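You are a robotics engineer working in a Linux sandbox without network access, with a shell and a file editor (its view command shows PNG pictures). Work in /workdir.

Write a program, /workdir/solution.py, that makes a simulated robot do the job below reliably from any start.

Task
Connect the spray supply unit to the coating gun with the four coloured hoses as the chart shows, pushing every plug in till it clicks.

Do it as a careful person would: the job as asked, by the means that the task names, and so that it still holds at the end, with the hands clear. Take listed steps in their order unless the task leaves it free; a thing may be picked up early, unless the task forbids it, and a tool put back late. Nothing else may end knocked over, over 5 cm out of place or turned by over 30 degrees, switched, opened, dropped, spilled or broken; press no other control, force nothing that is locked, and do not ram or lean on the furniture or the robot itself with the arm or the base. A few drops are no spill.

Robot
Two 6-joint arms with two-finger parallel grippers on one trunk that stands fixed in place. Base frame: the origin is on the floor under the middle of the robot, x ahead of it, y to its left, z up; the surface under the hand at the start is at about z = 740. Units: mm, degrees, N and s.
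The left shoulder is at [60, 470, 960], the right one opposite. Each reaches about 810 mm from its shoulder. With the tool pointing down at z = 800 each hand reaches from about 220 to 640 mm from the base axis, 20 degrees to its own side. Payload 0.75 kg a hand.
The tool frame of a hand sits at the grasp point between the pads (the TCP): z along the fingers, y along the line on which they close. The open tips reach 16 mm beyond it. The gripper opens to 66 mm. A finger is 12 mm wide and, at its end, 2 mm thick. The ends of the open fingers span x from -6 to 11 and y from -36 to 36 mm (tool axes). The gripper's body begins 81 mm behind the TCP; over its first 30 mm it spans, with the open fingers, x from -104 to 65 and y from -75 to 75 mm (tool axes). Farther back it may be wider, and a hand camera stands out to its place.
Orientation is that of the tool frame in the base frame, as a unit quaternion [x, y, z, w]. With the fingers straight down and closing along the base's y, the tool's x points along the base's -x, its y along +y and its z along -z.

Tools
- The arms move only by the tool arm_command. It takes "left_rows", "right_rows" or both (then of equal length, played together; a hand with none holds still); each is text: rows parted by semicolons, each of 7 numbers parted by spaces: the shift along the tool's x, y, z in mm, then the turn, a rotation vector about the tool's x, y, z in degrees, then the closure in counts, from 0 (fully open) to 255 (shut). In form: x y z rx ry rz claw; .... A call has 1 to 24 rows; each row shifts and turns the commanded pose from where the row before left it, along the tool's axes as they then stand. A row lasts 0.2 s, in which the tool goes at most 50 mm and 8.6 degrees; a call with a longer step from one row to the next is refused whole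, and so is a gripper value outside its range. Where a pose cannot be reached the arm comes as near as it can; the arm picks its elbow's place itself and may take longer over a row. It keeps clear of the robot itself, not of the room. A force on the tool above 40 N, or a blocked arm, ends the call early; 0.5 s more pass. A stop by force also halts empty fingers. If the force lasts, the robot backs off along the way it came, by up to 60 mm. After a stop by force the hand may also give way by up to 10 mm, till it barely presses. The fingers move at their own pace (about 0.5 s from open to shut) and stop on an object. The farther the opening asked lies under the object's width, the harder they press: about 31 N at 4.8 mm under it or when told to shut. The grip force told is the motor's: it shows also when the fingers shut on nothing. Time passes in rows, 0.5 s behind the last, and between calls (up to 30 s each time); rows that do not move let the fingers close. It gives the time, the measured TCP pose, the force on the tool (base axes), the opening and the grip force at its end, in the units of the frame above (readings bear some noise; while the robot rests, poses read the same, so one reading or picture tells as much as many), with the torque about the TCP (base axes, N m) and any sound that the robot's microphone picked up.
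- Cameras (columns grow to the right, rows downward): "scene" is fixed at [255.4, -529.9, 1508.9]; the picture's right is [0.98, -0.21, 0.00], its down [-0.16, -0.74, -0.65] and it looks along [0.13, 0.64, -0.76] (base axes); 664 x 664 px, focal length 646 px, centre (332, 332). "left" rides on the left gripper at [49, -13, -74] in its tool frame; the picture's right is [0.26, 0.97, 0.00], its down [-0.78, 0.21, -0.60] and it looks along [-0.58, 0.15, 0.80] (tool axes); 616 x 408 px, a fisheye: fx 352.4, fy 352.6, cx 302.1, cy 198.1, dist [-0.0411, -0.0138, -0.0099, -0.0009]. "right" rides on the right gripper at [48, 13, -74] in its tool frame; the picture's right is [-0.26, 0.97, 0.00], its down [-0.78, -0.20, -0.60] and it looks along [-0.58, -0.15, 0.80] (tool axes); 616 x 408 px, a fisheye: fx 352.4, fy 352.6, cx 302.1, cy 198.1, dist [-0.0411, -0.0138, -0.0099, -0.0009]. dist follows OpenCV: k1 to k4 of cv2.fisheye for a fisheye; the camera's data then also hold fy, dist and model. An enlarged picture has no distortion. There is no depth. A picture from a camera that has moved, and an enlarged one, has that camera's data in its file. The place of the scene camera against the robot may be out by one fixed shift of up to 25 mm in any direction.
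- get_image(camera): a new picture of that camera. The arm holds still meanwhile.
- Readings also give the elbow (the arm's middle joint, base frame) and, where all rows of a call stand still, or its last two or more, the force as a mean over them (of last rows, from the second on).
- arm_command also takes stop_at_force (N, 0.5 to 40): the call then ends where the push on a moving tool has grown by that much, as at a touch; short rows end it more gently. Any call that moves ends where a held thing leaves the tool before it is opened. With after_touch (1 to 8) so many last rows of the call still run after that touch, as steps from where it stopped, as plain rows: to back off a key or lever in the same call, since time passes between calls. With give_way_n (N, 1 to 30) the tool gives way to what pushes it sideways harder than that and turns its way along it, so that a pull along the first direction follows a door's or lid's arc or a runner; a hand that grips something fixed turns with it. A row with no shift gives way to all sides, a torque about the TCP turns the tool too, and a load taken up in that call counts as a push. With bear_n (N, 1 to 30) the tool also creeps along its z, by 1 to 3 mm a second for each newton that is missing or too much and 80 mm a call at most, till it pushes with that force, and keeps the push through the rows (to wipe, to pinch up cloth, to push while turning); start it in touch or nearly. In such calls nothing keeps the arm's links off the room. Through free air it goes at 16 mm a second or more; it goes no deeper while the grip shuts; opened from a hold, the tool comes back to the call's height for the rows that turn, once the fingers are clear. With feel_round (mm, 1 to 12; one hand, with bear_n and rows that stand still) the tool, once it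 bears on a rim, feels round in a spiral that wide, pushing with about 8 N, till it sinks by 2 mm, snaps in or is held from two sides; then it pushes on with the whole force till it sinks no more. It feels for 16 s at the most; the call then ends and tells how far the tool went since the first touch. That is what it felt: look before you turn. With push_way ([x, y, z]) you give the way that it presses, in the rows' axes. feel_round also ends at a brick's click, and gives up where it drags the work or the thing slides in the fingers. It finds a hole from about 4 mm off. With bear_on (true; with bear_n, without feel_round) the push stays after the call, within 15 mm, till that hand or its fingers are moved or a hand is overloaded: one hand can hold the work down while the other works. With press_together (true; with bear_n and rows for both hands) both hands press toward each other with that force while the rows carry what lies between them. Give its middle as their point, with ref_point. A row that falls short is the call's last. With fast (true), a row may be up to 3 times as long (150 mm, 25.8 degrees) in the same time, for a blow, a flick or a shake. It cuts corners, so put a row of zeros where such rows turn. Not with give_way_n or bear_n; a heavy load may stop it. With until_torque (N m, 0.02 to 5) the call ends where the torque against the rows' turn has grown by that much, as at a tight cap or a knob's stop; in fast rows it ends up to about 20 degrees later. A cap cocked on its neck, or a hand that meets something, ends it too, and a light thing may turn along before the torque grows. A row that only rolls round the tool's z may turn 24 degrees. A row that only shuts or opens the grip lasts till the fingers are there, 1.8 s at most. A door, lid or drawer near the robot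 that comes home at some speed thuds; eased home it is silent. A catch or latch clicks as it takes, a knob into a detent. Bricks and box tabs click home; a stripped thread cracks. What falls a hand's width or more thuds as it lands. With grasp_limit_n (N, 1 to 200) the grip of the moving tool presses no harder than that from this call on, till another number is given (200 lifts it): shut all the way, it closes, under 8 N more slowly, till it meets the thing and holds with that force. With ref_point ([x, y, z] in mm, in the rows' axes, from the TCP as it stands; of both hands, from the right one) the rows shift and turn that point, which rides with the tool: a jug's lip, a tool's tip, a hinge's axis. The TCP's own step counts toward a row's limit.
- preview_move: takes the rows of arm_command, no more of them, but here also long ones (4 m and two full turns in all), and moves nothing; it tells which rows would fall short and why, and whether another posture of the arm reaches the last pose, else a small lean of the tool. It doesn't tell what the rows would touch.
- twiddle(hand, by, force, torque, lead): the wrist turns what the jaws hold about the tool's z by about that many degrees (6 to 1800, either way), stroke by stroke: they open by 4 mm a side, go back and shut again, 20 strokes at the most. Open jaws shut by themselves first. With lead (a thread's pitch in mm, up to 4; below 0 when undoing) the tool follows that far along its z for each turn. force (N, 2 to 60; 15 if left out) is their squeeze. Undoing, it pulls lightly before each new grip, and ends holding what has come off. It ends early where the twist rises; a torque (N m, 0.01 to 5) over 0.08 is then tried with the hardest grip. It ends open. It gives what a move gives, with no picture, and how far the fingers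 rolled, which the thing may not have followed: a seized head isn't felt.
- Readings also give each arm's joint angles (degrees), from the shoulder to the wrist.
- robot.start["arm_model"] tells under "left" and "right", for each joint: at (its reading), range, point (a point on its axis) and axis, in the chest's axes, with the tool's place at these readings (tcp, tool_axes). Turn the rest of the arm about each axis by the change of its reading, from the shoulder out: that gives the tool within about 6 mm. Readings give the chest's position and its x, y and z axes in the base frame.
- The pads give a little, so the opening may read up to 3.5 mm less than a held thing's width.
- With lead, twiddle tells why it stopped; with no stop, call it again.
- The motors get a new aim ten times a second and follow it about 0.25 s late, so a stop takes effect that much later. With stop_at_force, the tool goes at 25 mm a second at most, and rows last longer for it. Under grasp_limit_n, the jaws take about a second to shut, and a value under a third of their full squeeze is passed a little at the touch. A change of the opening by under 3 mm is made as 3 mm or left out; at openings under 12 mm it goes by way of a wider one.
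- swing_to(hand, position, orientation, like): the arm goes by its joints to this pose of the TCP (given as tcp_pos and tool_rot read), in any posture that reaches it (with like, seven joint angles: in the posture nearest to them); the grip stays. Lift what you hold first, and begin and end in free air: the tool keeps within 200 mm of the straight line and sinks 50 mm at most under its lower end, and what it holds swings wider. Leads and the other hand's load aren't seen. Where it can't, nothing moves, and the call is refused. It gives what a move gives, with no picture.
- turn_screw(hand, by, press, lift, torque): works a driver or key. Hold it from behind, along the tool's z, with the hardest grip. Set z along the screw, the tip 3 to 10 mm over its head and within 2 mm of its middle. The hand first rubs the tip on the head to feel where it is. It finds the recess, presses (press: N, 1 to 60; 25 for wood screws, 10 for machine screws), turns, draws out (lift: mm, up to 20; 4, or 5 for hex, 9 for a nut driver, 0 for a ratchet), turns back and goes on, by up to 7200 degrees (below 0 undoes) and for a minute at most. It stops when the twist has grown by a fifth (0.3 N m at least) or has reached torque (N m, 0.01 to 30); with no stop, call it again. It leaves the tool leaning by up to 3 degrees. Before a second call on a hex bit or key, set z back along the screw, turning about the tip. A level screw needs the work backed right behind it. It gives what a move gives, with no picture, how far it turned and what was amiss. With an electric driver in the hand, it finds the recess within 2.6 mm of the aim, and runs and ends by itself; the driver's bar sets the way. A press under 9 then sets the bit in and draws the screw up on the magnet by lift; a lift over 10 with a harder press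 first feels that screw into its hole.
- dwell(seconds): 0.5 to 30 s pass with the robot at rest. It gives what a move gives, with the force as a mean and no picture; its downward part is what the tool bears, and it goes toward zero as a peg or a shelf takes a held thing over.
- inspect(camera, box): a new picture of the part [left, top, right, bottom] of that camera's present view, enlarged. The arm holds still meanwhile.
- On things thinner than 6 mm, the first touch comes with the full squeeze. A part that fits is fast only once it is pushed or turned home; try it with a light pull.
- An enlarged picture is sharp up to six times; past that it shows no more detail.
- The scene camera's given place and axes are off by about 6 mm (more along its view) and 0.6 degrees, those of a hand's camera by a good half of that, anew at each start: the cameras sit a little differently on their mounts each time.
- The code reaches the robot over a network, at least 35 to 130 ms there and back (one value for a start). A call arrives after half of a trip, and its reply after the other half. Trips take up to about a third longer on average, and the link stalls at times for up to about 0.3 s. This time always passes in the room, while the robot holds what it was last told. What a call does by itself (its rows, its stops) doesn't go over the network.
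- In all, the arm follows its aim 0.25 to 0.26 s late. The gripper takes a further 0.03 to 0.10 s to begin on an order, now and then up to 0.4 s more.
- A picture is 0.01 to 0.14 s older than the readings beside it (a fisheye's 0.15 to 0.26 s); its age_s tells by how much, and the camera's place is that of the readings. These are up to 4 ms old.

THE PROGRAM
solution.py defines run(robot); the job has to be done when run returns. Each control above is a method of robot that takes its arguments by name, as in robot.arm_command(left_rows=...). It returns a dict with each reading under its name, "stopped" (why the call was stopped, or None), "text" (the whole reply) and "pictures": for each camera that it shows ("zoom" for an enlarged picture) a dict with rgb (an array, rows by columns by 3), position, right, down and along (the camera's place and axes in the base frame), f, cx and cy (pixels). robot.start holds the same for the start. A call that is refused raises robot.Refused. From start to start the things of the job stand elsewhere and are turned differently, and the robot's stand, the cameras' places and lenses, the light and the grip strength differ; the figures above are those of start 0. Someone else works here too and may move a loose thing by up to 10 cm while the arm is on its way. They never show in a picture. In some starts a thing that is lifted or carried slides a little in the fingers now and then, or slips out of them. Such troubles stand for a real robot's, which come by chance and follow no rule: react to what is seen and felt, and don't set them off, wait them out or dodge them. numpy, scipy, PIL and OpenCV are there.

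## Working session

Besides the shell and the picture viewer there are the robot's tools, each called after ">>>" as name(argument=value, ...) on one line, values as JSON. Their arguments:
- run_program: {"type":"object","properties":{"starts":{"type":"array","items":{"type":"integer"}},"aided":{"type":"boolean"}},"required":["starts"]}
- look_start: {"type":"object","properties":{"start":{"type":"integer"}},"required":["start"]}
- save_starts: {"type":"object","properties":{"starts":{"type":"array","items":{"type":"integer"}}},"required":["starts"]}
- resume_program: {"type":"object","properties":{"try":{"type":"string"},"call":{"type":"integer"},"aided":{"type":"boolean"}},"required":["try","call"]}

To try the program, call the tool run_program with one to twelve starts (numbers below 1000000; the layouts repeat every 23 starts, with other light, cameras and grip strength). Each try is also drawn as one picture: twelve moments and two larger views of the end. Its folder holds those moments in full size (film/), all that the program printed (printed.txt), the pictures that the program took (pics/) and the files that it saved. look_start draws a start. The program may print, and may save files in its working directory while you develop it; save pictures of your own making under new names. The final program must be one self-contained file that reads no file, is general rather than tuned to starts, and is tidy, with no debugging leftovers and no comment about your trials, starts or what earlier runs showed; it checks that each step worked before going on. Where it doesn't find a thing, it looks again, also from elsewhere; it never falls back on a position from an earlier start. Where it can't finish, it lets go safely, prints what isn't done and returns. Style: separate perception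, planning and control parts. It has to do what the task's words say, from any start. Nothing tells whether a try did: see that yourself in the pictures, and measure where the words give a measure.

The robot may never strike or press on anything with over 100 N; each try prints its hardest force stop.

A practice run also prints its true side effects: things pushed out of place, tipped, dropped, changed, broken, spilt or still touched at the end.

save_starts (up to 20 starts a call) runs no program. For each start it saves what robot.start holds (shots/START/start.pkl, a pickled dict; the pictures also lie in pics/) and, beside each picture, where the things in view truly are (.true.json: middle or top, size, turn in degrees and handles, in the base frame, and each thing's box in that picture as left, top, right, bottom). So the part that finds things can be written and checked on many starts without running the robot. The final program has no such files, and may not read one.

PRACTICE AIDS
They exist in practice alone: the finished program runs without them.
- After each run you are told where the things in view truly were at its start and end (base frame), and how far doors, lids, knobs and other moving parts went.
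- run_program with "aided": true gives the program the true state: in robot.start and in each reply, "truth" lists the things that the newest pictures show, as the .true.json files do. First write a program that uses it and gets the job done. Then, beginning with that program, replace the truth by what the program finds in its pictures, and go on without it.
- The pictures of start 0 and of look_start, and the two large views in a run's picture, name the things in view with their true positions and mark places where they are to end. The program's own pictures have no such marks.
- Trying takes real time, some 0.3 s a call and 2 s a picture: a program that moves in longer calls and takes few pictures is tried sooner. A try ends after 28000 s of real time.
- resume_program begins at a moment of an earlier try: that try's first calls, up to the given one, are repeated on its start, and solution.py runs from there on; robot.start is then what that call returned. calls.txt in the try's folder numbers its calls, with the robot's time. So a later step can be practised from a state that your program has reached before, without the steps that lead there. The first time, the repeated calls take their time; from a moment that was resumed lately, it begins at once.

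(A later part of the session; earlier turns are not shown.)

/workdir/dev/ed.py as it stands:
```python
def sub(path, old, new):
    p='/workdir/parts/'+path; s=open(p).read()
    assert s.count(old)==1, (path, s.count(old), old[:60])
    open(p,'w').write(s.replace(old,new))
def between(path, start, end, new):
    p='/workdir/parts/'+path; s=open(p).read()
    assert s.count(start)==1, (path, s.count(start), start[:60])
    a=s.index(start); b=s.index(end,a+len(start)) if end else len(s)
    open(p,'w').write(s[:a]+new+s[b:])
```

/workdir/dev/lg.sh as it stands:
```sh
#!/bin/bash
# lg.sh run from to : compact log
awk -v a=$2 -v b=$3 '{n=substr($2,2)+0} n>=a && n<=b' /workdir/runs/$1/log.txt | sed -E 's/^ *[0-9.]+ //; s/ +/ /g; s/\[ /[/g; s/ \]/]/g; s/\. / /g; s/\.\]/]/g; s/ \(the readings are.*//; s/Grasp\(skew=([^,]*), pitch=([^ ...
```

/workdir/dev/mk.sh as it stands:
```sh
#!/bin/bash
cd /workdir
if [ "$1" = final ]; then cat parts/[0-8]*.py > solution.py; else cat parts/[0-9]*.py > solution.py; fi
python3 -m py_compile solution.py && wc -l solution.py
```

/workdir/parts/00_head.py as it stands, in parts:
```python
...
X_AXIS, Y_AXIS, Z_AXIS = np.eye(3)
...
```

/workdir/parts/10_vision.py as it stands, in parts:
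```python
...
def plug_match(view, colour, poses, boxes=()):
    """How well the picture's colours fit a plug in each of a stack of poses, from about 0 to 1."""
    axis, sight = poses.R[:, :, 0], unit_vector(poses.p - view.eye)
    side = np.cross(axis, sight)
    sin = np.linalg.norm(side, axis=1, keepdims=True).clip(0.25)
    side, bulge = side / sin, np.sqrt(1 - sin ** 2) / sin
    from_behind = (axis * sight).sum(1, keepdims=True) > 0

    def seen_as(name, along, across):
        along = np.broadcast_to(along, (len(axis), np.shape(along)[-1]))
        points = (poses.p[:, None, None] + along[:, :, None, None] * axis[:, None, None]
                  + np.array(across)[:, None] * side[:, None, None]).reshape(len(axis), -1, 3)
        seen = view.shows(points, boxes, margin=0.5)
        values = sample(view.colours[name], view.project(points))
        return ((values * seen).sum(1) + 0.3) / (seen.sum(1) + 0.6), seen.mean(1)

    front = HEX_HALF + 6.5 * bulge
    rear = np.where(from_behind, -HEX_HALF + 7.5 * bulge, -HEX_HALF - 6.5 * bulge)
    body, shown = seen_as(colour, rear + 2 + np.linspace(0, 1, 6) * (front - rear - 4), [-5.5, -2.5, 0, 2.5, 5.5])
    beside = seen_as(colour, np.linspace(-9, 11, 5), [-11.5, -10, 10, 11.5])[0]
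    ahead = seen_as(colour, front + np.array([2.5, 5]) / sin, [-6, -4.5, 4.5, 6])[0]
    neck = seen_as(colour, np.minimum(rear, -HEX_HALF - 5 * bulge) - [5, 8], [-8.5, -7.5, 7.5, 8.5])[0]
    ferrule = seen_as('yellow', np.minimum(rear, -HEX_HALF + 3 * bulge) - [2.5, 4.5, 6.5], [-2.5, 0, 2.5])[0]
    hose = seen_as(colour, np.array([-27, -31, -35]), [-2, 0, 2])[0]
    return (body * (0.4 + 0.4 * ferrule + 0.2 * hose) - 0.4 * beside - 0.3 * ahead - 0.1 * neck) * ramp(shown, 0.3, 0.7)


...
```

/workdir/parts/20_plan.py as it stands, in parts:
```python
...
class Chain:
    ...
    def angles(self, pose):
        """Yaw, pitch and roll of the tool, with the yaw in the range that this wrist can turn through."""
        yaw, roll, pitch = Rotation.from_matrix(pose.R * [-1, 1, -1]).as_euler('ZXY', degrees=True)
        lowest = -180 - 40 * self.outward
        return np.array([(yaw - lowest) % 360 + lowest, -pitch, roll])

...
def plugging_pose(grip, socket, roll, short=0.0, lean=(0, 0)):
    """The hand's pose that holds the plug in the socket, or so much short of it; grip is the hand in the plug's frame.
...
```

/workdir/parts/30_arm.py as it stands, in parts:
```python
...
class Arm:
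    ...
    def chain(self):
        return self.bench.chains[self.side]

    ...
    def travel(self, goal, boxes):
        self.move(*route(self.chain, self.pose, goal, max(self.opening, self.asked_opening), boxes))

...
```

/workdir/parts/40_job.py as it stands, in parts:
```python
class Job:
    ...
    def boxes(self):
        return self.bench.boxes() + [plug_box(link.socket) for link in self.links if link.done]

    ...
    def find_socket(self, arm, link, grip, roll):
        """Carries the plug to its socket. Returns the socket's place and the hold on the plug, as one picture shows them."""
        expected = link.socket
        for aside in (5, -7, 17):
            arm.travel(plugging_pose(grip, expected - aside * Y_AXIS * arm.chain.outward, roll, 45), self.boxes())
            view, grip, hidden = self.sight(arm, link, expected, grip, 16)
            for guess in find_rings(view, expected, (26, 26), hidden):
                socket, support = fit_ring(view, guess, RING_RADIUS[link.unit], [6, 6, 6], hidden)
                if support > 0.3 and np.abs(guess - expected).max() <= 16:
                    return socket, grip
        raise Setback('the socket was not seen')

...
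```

View /workdir/tmp/m.png

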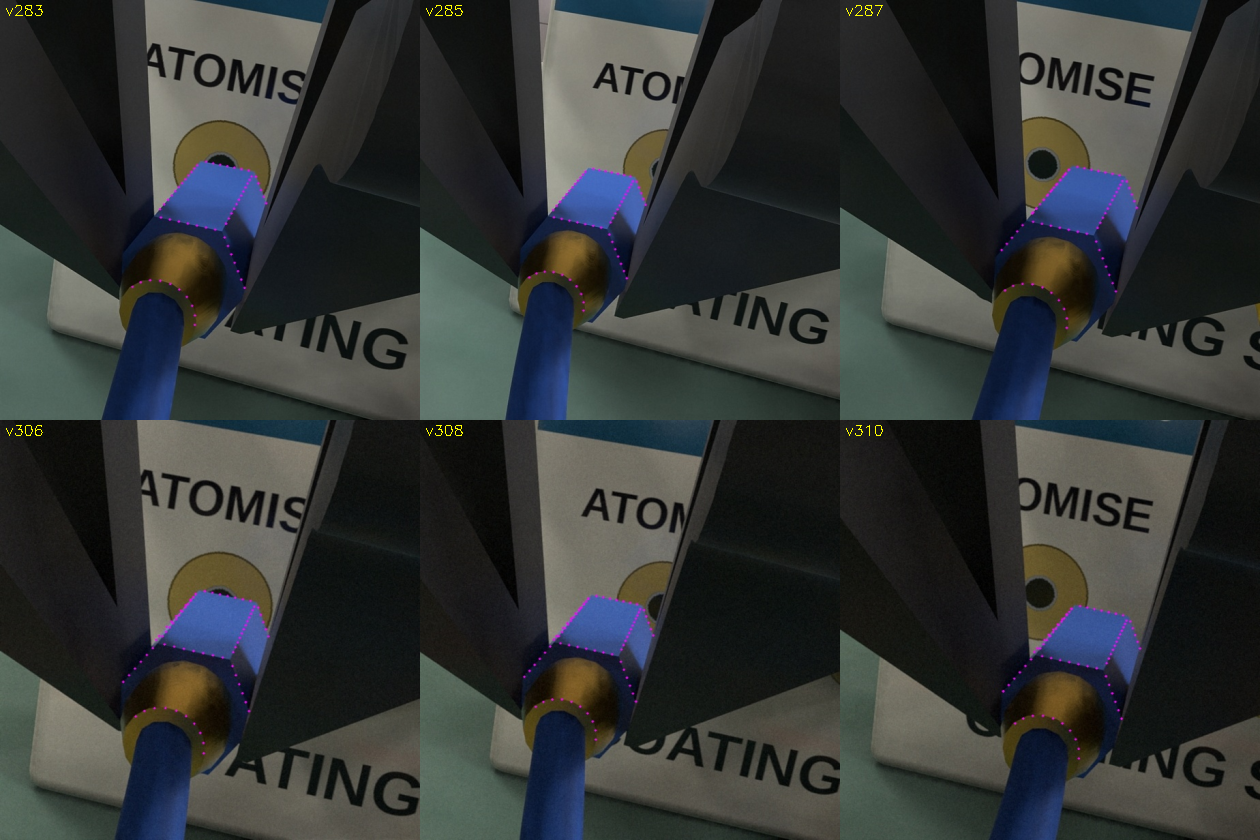

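```bash
cd /workdir/dev && python3 - <<'E'
from ed import *
sub('40_job.py',"""        expected = link.socket
        for aside in (5, -7, 17):
            arm.travel(plugging_pose(grip, expected - aside * Y_AXIS * arm.chain.outward, roll, 45), self.boxes())
""","""        expected = link.socket
        below = 0.7 * max(arm.chain.angles(grip)[1] - 24, 0)  # the flatter the fingers lie, the more the plug hides
        for aside in (5, -7, 17):
            arm.travel(plugging_pose(grip, expected - [0, aside * arm.chain.outward, below], roll, 45), self.boxes())
""")
sub('10_vision.py',"keepdims=True).clip(0.25)","keepdims=True).clip(0.25, 1)")
E
cd ..; W=200 dev/lg.sh 033_start73 0 400 | grep -E 'CONNECT|PRINT|plan .* [1-9][0-9]*$|spot|SLIDE' | cut -c1-150; W=200 dev/lg.sh 033_start76 0 400 | grep -E 'CONNECT|PRINT|plan .* [1-9][0-9]*$|spot|SLIDE' | cut -c1-150
```

```text
#41 CONNECT yellow hose to socket 2 of the supply unit 1 PRESHIFT
#48 spot (array([376.3, 503.8, 748.5]), np.float64(88.73679632792226))
#61 CONNECT yellow hose to socket 1 of the gun unit 1 
#68 plan left G(0,22,0,-3,28) cost 0.1 True 319
#68 spot (array([361.9, 77.2, 748.5]), np.float64(-89.99999999999999))
#86 CONNECT yellow hose to socket 2 of the supply unit 2 
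#93 plan left G(0,22,0,-3,28) cost 0.0 True 14
#93 spot (array([421.3, 515.9, 748.5]), np.float64(70.66057166946337))
#120 CONNECT red hose to socket 4 of the gun unit 1 
#125 spot (array([436.9, -192.7, 748.5]), np.float64(-89.99999999999999))
#146 CONNECT red hose to socket 3 of the supply unit 1 
#154 plan left G(0,22,0,-3,28) cost 0.0 True 453
#154 spot (array([376.3, 373.4, 748.5]), np.float64(55.4412677856322))
#178 CONNECT white hose to socket 2 of the gun unit 1 
#183 plan left G(0,22,10,-7,28) cost 3.2 True 268
#183 spot (array([376.9, -36 , 748.5]), np.float64(-83.72496976616621))
#183 SLIDE [-3.8 34.8 0]
#194 PRINT white hose to socket 2 of the gun unit: the left arm did not get to its place
#194 CONNECT white hose to socket 2 of the gun unit 2 
#197 PRINT white hose to socket 2 of the gun unit: the plug is no longer where it was seen
#197 CONNECT blue hose to socket 1 of the supply unit 1 
#202 plan left G(0,-15,0,7,26) cost 1.5 False 152
#204 spot (array([406.3, 440.5, 748.5]), np.float64(89.99999999999999))
#219 CONNECT blue hose to socket 3 of the gun unit 1 
#227 plan right G(-15,-15,15,7,26) cost 8.0 False 114
#229 spot (array([391.9, -42.4, 748.5]), np.float64(-80.6699617597858))
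#240 PRINT blue hose to socket 3 of the gun unit: the right arm was stopped: stopped in row 3 (right hand): the held thing left the tool; the commande
#240 CONNECT blue hose to socket 3 of the gun unit 2 
#247 plan right G(-15,-15,15,7,26) cost 9.1 False 125
#249 spot (array([391.9, -40.8, 748.5]), np.float64(-80.96938334324722))
#265 CONNECT blue hose to socket 1 of the supply unit 2 
#273 plan left G(10,15,0,-7,28) cost 3.7 True 255
#273 spot (array([406.3, 436.2, 748.5]), np.float64(89.99999999999999))
#293 CONNECT blue hose to socket 3 of the gun unit 3 
#300 plan left G(0,30,0,-3,28) cost 0.6 True 77
#300 spot (array([346.9, -36.8, 748.5]), np.float64(-70.59451666507499))
#324 CONNECT white hose to socket 4 of the supply unit 1 
#329 spot (array([406.3, 417.3, 748.5]), np.float64(82.8734406450799))
#348 CONNECT white hose to socket 2 of the gun unit 3 
#356 spot (array([391.9, -100.8, 748.5]), np.float64(-55.0))
#43 CONNECT yellow hose to socket 1 of the gun unit 1 PRESHIFT
#48 plan right G(0,0,0,0,26) cost 0.6 False 187
#50 spot (array([358.8, -209.9, 748.5]), np.float64(-87.11419509074136))
#65 CONNECT yellow hose to socket 2 of the supply unit 1 
#73 plan left G(0,15,10,-7,28) cost 3.2 True 578
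#73 spot (array([358.9, 304.3, 748.5]), np.float64(89.99999999999999))
#114 PRINT yellow hose to socket 2 of the supply unit: the fingers are 0 mm apart, so they do not hold the plug
#114 CONNECT white hose to socket 4 of the supply unit 1 
#119 plan left G(0,30,0,-3,28) cost 0.3 True 85
#119 spot (array([328.9, 304.2, 748.5]), np.float64(89.99999999999999))
#137 CONNECT white hose to socket 2 of the gun unit 1 
#145 plan right G(0,22,0,-3,28) cost 0.0 True 135
#145 spot (array([358.8, -270.6, 748.5]), np.float64(-69.63497121860246))
#171 CONNECT yellow hose to socket 2 of the supply unit 2 
#176 plan left G(0,22,0,-3,28) cost 0.0 True 142
#176 spot (array([328.9, 323.5, 748.5]), np.float64(77.30891779126972))
#194 CONNECT yellow hose to socket 1 of the gun unit 2 
#202 spot (array([358.8, -198.8, 748.5]), np.float64(-79.9897246914066))
#228 CONNECT red hose to socket 4 of the gun unit 1 
#233 plan right G(10,15,18,-3,28) cost 9.7 True 140
#233 spot (array([358.8, -151.9, 748.5]), np.float64(-89.99999999999999))
#254 CONNECT red hose to socket 3 of the supply unit 1 
#262 plan left G(-20,22,-18,-3,28) cost 13.9 True 7
#262 spot (array([373.9, 288.5, 748.5]), np.float64(67.84287123210345))
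#287 CONNECT blue hose to socket 3 of the gun unit 1 
#292 spot (array([358.8, -173.4, 748.5]), np.float64(-74.37671997004173))
#310 CONNECT blue hose to socket 1 of the supply unit 1 
#318 spot (array([313.9, 335.2, 748.5]), np.float64(58.559225961454366))
```

```bash
cd /workdir; W=210 dev/lg.sh 033_start73 183 197 | cut -c1-210; echo; W=210 dev/lg.sh 033_start73 230 241; echo;  W=210 dev/lg.sh 033_start76 76 114
```

```text
#183 plan left G(0,22,10,-7,28) cost 3.2 True 268
#183 spot (array([376.9, -36 , 748.5]), np.float64(-83.72496976616621))
#183 SLIDE [-3.8 34.8 0]
#184 l move [425.1 4.2 793.2] [-83.7 22 10] err [0 -0.2 1.2] [-0.2 -0 0] F [-12.8 15.4 4.6] open 28.1
#185 fit_plug v185 white [436.3 -16.2 748.1] head -86.9 tilt -3.1 moved [1 -0.1 -0.3] inhand [-0.9 0.6 52] pitch 24.7 sup 0.32 match 0.60 TRUE [432.0, -19.0, 747.0] yaw -89.0 tilt 90 ERR [4.3 2.8 1.1]
#186 l move [428.7 -2.2 776.8] [-83.7 22 10] err [0.5 -0.6 2.3] [0 -0.1 -0.1] F [-12.1 15.6 6.6] open 27.8
#187 l move [428.7 -2.2 776.8] [-83.7 22 10] err [0.9 -0.2 0.1] [-0.1 -0.1 -0.1] F [-1.3 1.9 5.8] open 27.6
#188 l move [432.2 -8.3 761.1] [-83.7 22 10] err [3.7 -2.7 8.1] [-0.7 -0.7 -0] F [-14.5 20.5 11] open 28.1
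#189 l move [432.2 -8.3 761.1] [-83.7 22 10] err [3.4 -2.9 7.6] [-0.7 -0.5 0.1] F [13.5 -15.2 10] open 27.8
#190 l move [432.2 -8.3 761.1] [-83.7 22 10] err [3.3 -2.9 7.5] [-0.9 -0.5 0.2] F [3.5 -3.3 11.4] open 27.8
#191 l move [432.2 -8.3 761.1] [-83.7 22 10] err [2.7 -2.4 7.3] [-0.8 -0.5 0.1] F [1.2 -0.1 11.1] open 27.6
#192 l grip 28 27.6
#194 l relax [407 25.4 794.5] [-3.1 5.2 3.1]
#194 PRINT white hose to socket 2 of the gun unit: the left arm did not get to its place
#194 CONNECT white hose to socket 2 of the gun unit 2 
#195 plan left G(0,22,10,-3,28) cost 2.8 True 0
#196 l move [414.6 51.7 831.5] [-90 2 0] err [-3.3 2.6 -7.9] [1.1 0.8 0.2] F [-17.3 19.5 1.4] open 66.0
#197 PRINT white hose to socket 2 of the gun unit: the plug is no longer where it was seen
#197 CONNECT blue hose to socket 1 of the supply unit 1 

#230 r move [488.2 -84.1 797.7] [-95.7 -15 15] err [-2.5 1.9 -0.1] [0.1 0.2 -0] F [-13.3 -10.9 4.6] open 25.9
#231 fit_plug v231 blue [503.2 -63.4 753.3] head -80.3 tilt 4.3 moved [3 -1 -0.7] inhand [7.3 3.8 50.8] pitch -14.7 sup 0.82 match 0.93 TRUE [502.0, -68.0, 749.0] yaw 99.0 tilt 94 ERR [1.2 4.6 4.3]
#232 r move [496.2 -81 780.1] [-95.3 -15 15] err [-0.9 1.1 -0.5] [-0 0.1 -0.5] F [-13.8 -11.3 5.3] open 25.9
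#233 r move [500.8 -77.1 764.3] [-95.3 -15 15] err [-0.7 -0.4 0.6] [0.2 0.1 0.4] F [-13.6 -11.9 5.1] open 25.9
#234 r grip 19.0 19.0
#235 r move [501.1 -76.8 763.3] [-95.3 -15 15] err [-0.9 1.8 0.2] [0 -0.2 0.3] F [-12.3 -12.2 5.3] open 19.0
#236 r grip 0 15.4
#237 [] stopped in row 3 (right hand): the held thing left the tool; the commanded pose is now the measured one
#238 r grip 26 25.9
#239 r move [465.4 -102.7 877.7] [-94.4 -14.7 14.7] err [2 4.1 11.7] [0.9 -1.1 -0.2] F [14.8 13.3 -3.8] open 25.9
#240 anchor moved [-3.9 -3.3 -5.3]
#240 PRINT blue hose to socket 3 of the gun unit: the right arm was stopped: stopped in row 3 (right hand): the held thing left the tool; the commanded pose is now the measured one
#240 CONNECT blue hose to socket 3 of the gun unit 2 
#241 r move [318.5 -68.6 968.2] [0 -18 0] err [2.5 0.1 -0.5] [0.1 -0.4 -0.3] F [-12.1 -16.5 -5.5] open 66.0

#76 l move [238.8 274.6 780.1] [105.8 15 10] err [-0.2 -0.8 0.5] [-0 0 0.2] F [4.1 -2.4 4.7] open 28.0
#77 l move [234.9 278.1 763.8] [105.8 15 10] err [0.1 -0.4 0.6] [-0.1 -0 0.2] F [3.1 -3.2 4.6] open 28.0
#78 l grip 19.0 19.0
#79 l move [234.6 278.3 763] [105.8 15 10] err [-0.4 0.1 -0.6] [0.2 0 -0.2] F [-2.6 2.9 4.9] open 19.0
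#80 l grip 0 15.4
#81 l move [247 266.6 814.8] [105.5 15.1 10.1] err [-1.5 0.5 -2.4] [0.1 0.2 -0] F [-2.3 1.9 -10.3] open 14.1
#83 fit_plug v83 yellow [240.9 272.2 799.3] head 105.8 tilt -0.4 moved [-0.8 -0.7 -4.3] inhand [-1.3 0.2 15.3] pitch 15.9 sup 0.84 match 0.72 TRUE [239.0, 270.0, 796.0] yaw 106.0 tilt 90 ERR [1.9 2.2 3.3]
#84 l move [397.2 217.9 804.2] [-0.2 17.9 0] err [-4.8 4.4 -8.6] [0.7 1.4 0.2] F [2.3 -2.9 5.9] open 13.9
#85 fit_plug v85 yellow [397.7 222.9 781.4] head 0.8 tilt 0.6 moved [-0.1 0 -0] inhand [-1.2 0.3 15.2] pitch 16.0 sup 0.72 match 0.71 TRUE [398.0, 218.0, 779.0] yaw 0.0 tilt 91 ERR [-0.3 4.9 2.4]
#85 fit_ring v85 [454.7 222.7 792.1] guess [458.9 223.1 789.5] sup 0.77
#86 l move [410 222.5 805.8] [-0.9 18 0.2] err [-3.3 2.1 -4] [0.5 0.5 0.3] F [-4.8 3.3 -6.3] open 13.9
#87 fit_plug v87 yellow [412.4 225.6 788.2] head 0.4 tilt 1.3 moved [-0 0 -0] inhand [-1.2 0.3 15.3] pitch 16.2 sup 0.82 match 0.71 TRUE [412.0, 221.0, 786.0] yaw -1.0 tilt 92 ERR [0.4 4.6 2.2]
#87 PUSH socket [455.3 223 792.7] sup 0.81 vs bench [-3.7 -0.1 2.2] roll -0 grip [-5.4 -0.3 14.3] [-0.9 16.2 0.3]
#88 l move [423.6 222.7 807.2] [-0.9 18.2 0.2] err [-0.7 -0.2 1.4] [0.2 -0.2 -0] F [-12.2 8.4 1.3] open 13.9
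#89 l move [432.1 222.7 807.2] [-0.9 18.2 0.2] err [-2.4 -0.4 -1] [0.3 0.1 -0.2] F [-15.6 9.3 3.6] open 13.9
#90 [] stopped in row 4 (left hand): force at 40 N
#90 l push 17 off [-1.3 -0.2 2.2] [-0.3 0.1 0.4] dq [-1 -1 -2 6 1 -2] F [-1 1.2 1.5] [] stopped in row 4 (left hand): force at 40 N
#91 [] stopped in row 3 (left hand): force at 40 N
#91 l push 20 off [-0.5 -0.5 2.7] [-0.4 0.2 0.6] dq [-2 -0 -5 8 4 -3] F [-0.9 1.7 1.7] [] stopped in row 3 (left hand): force at 40 N
#92 l push 20 off [5.3 -0.2 4.1] [-0.5 -2.9 0.5] dq [-5 0 -8 -5 -2 4] F [11.9 -6.2 -3.6] [] 
#93 [] stopped in row 3 (left hand): force at 40 N
#93 l push -2 off [-0.6 1.2 6.9] [-1.2 -4.4 0.8] dq [-12 6 -13 -11 -9 1] F [-13.2 9.9 0.5] [] stopped in row 3 (left hand): force at 40 N
#94 l push -10 off [-12 0.6 2.5] [-0.4 -2.7 0.2] dq [-4 5 -5 6 1 -12] F [-1.1 -0.2 -5] [] 
#95 l move [393.6 222.7 806.4] [-0.9 18.2 0.2] err [5.1 1 -0.1] [-0.3 -0 0.8] F [7.6 -5.5 -9.2] open 13.8
#96 anchor moved [-6.5 2.1 -3.4]
#97 l move [410.6 222.7 806.4] [-0.9 18.2 0.2] err [0.1 -0.3 0.6] [-0.2 -0.3 -0] F [-12.4 8.6 1.2] open 13.8
#98 fit_plug v98 yellow [413.8 222.7 788.5] head -1.9 tilt -2.9 moved [-3.2 -0.2 -4.9] inhand [3.4 -0 18.9] pitch 21.4 sup 0.85 match 0.85 TRUE [413.0, 218.0, 786.0] yaw -1.0 tilt 88 ERR [0.8 4.7 2.5]
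#98 PUSH socket [455.8 222.8 792.4] sup 0.81 vs bench [-3.1 -0.3 1.9] roll -0 grip [-3.8 0.1 18.8] [0.9 21.4 -0.4]
#99 l move [425.6 222.9 811.5] [0.9 23.4 -0.5] err [-4.9 1.4 -2.6] [0.3 0.6 -0.1] F [2.1 -1.5 4.3] open 13.8
#100 l move [425.6 222.9 811.5] [0.9 23.4 -0.5] err [1.2 -0.6 0.8] [0.1 -0.1 0] F [-10.8 8.6 2.7] open 13.8
#101 l move [434.1 222.9 811.5] [0.9 23.4 -0.5] err [-2.2 -0.4 -1] [0 0.1 -0.1] F [-17.6 10.1 4.2] open 13.8
#102 [] stopped in row 3 (left hand): force at 40 N
#102 l push 17 off [-1.2 -1.9 3.7] [-0.1 0.2 0.4] dq [1 -1 -7 9 8 -5] F [4.6 -4.2 0.9] [] stopped in row 3 (left hand): force at 40 N
#103 l push 20 off [1.3 -1.4 4.2] [-0.3 -0.6 0.1] dq [-1 -1 -4 -3 0 3] F [9.8 -7.4 -3.9] [] 
#104 l push -2 off [-19.9 -1.5 6.5] [-0.1 -0.9 -0.5] dq [2 -5 4 -5 0 -0] F [-4.1 2.1 -3.3] [] 
#105 l move [395.6 222.9 810.7] [0.9 23.4 -0.5] err [1 -1.9 4.4] [-0.4 -1 -0.3] F [12.4 -9 -5.7] open 13.8
#106 anchor moved [-1.9 -0.3 -1]
#107 l move [412.6 222.9 810.7] [0.9 23.4 -0.5] err [1.8 -0.1 0.1] [0.1 0.1 -0.1] F [-10.8 8.6 2.7] open 13.8
#108 fit_plug v108 yellow [414.4 223.7 788.5] head 4.2 tilt -2.1 moved [-4.3 0.5 -4.1] inhand [8.9 0.5 21] pitch 25.4 sup 0.44 match 0.92 TRUE [411.0, 219.0, 789.0] yaw 6.0 tilt 83 ERR [3.4 4.7 -0.5]
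#108 fit_plug v108 yellow [413.8 223.1 792.4] head 3.9 tilt -19.6 moved [-4.8 -0.2 -0.1] inhand [7.9 -0.1 17.1] pitch 42.9 sup 0.39 match 0.94 TRUE [411.0, 219.0, 789.0] yaw 6.0 tilt 83 ERR [2.8 4.1 3.4]
#108 fit_plug v108 yellow [412.4 223.6 789.5] head 2.9 tilt -0.7 moved [-6.2 0.3 -3] inhand [10.3 0.4 19.2] pitch 24.0 sup 0.42 match 0.94 TRUE [411.0, 219.0, 789.0] yaw 6.0 tilt 83 ERR [1.4 4.6 0.5]
#108 fit_plug v108 yellow [413.6 223.4 794.2] head 5.7 tilt -27.5 moved [-5.1 0.2 1.6] inhand [7.5 0.2 15.4] pitch 50.7 sup 0.52 match 0.46 TRUE [411.0, 219.0, 789.0] yaw 6.0 tilt 83 ERR [2.6 4.4 5.2]
#108 fit_plug v108 yellow [411.8 223.6 788.1] head 0.7 tilt 24.5 moved [-6.8 0.3 -4.5] inhand [11.4 0.4 20.3] pitch -1.1 sup 0.31 match 0.83 TRUE [411.0, 219.0, 789.0] yaw 6.0 tilt 83 ERR [0.8 4.6 -0.9]
#108 PUSH socket [455.5 223.1 792.3] sup 0.81 vs bench [-3.5 -0 1.8] roll -0 grip [-1 -1.1 22.8] [-3.4 25.4 1.6]
#109 l move [427.9 222 815.4] [-3.3 27.4 1.7] err [0.3 -0.1 0] [-0.4 -0 0.3] F [-8.1 5.7 2.8] open 13.8
#110 l move [436.4 222 815.4] [-3.3 27.4 1.7] err [0.2 -0 -1.1] [-0 0 0.2] F [-11.7 8.3 1.9] open 13.8
#111 [] stopped in row 4 (left hand): the held thing left the tool; the commanded pose is now the measured one
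#111 l push 17 off [5.7 -1 7.3] [-0.4 -0.7 0.2] dq [-5 -2 -12 5 3 -10] F [-3.2 2.2 -0.1] [] stopped in row 4 (left hand): the held thing left the tool; the commanded pose is now the measured one
#112 l grip 28 28.0
#113 l move [414.9 220.2 883.9] [-3.2 28.1 1.2] err [1.4 0 3] [0 -0.5 -0.8] F [11.9 -9.6 -5.2] open 28.0
#114 anchor moved [-2.5 1 -1.6]
#114 PRINT yellow hose to socket 2 of the supply unit: the fingers are 0 mm apart, so they do not hold the plug
#114 CONNECT white hose to socket 4 of the supply unit 1 
```

```bash
cd /workdir && cp -r parts tmp/parts_033 && dev/mk.sh
```

```text
1925 solution.py
```

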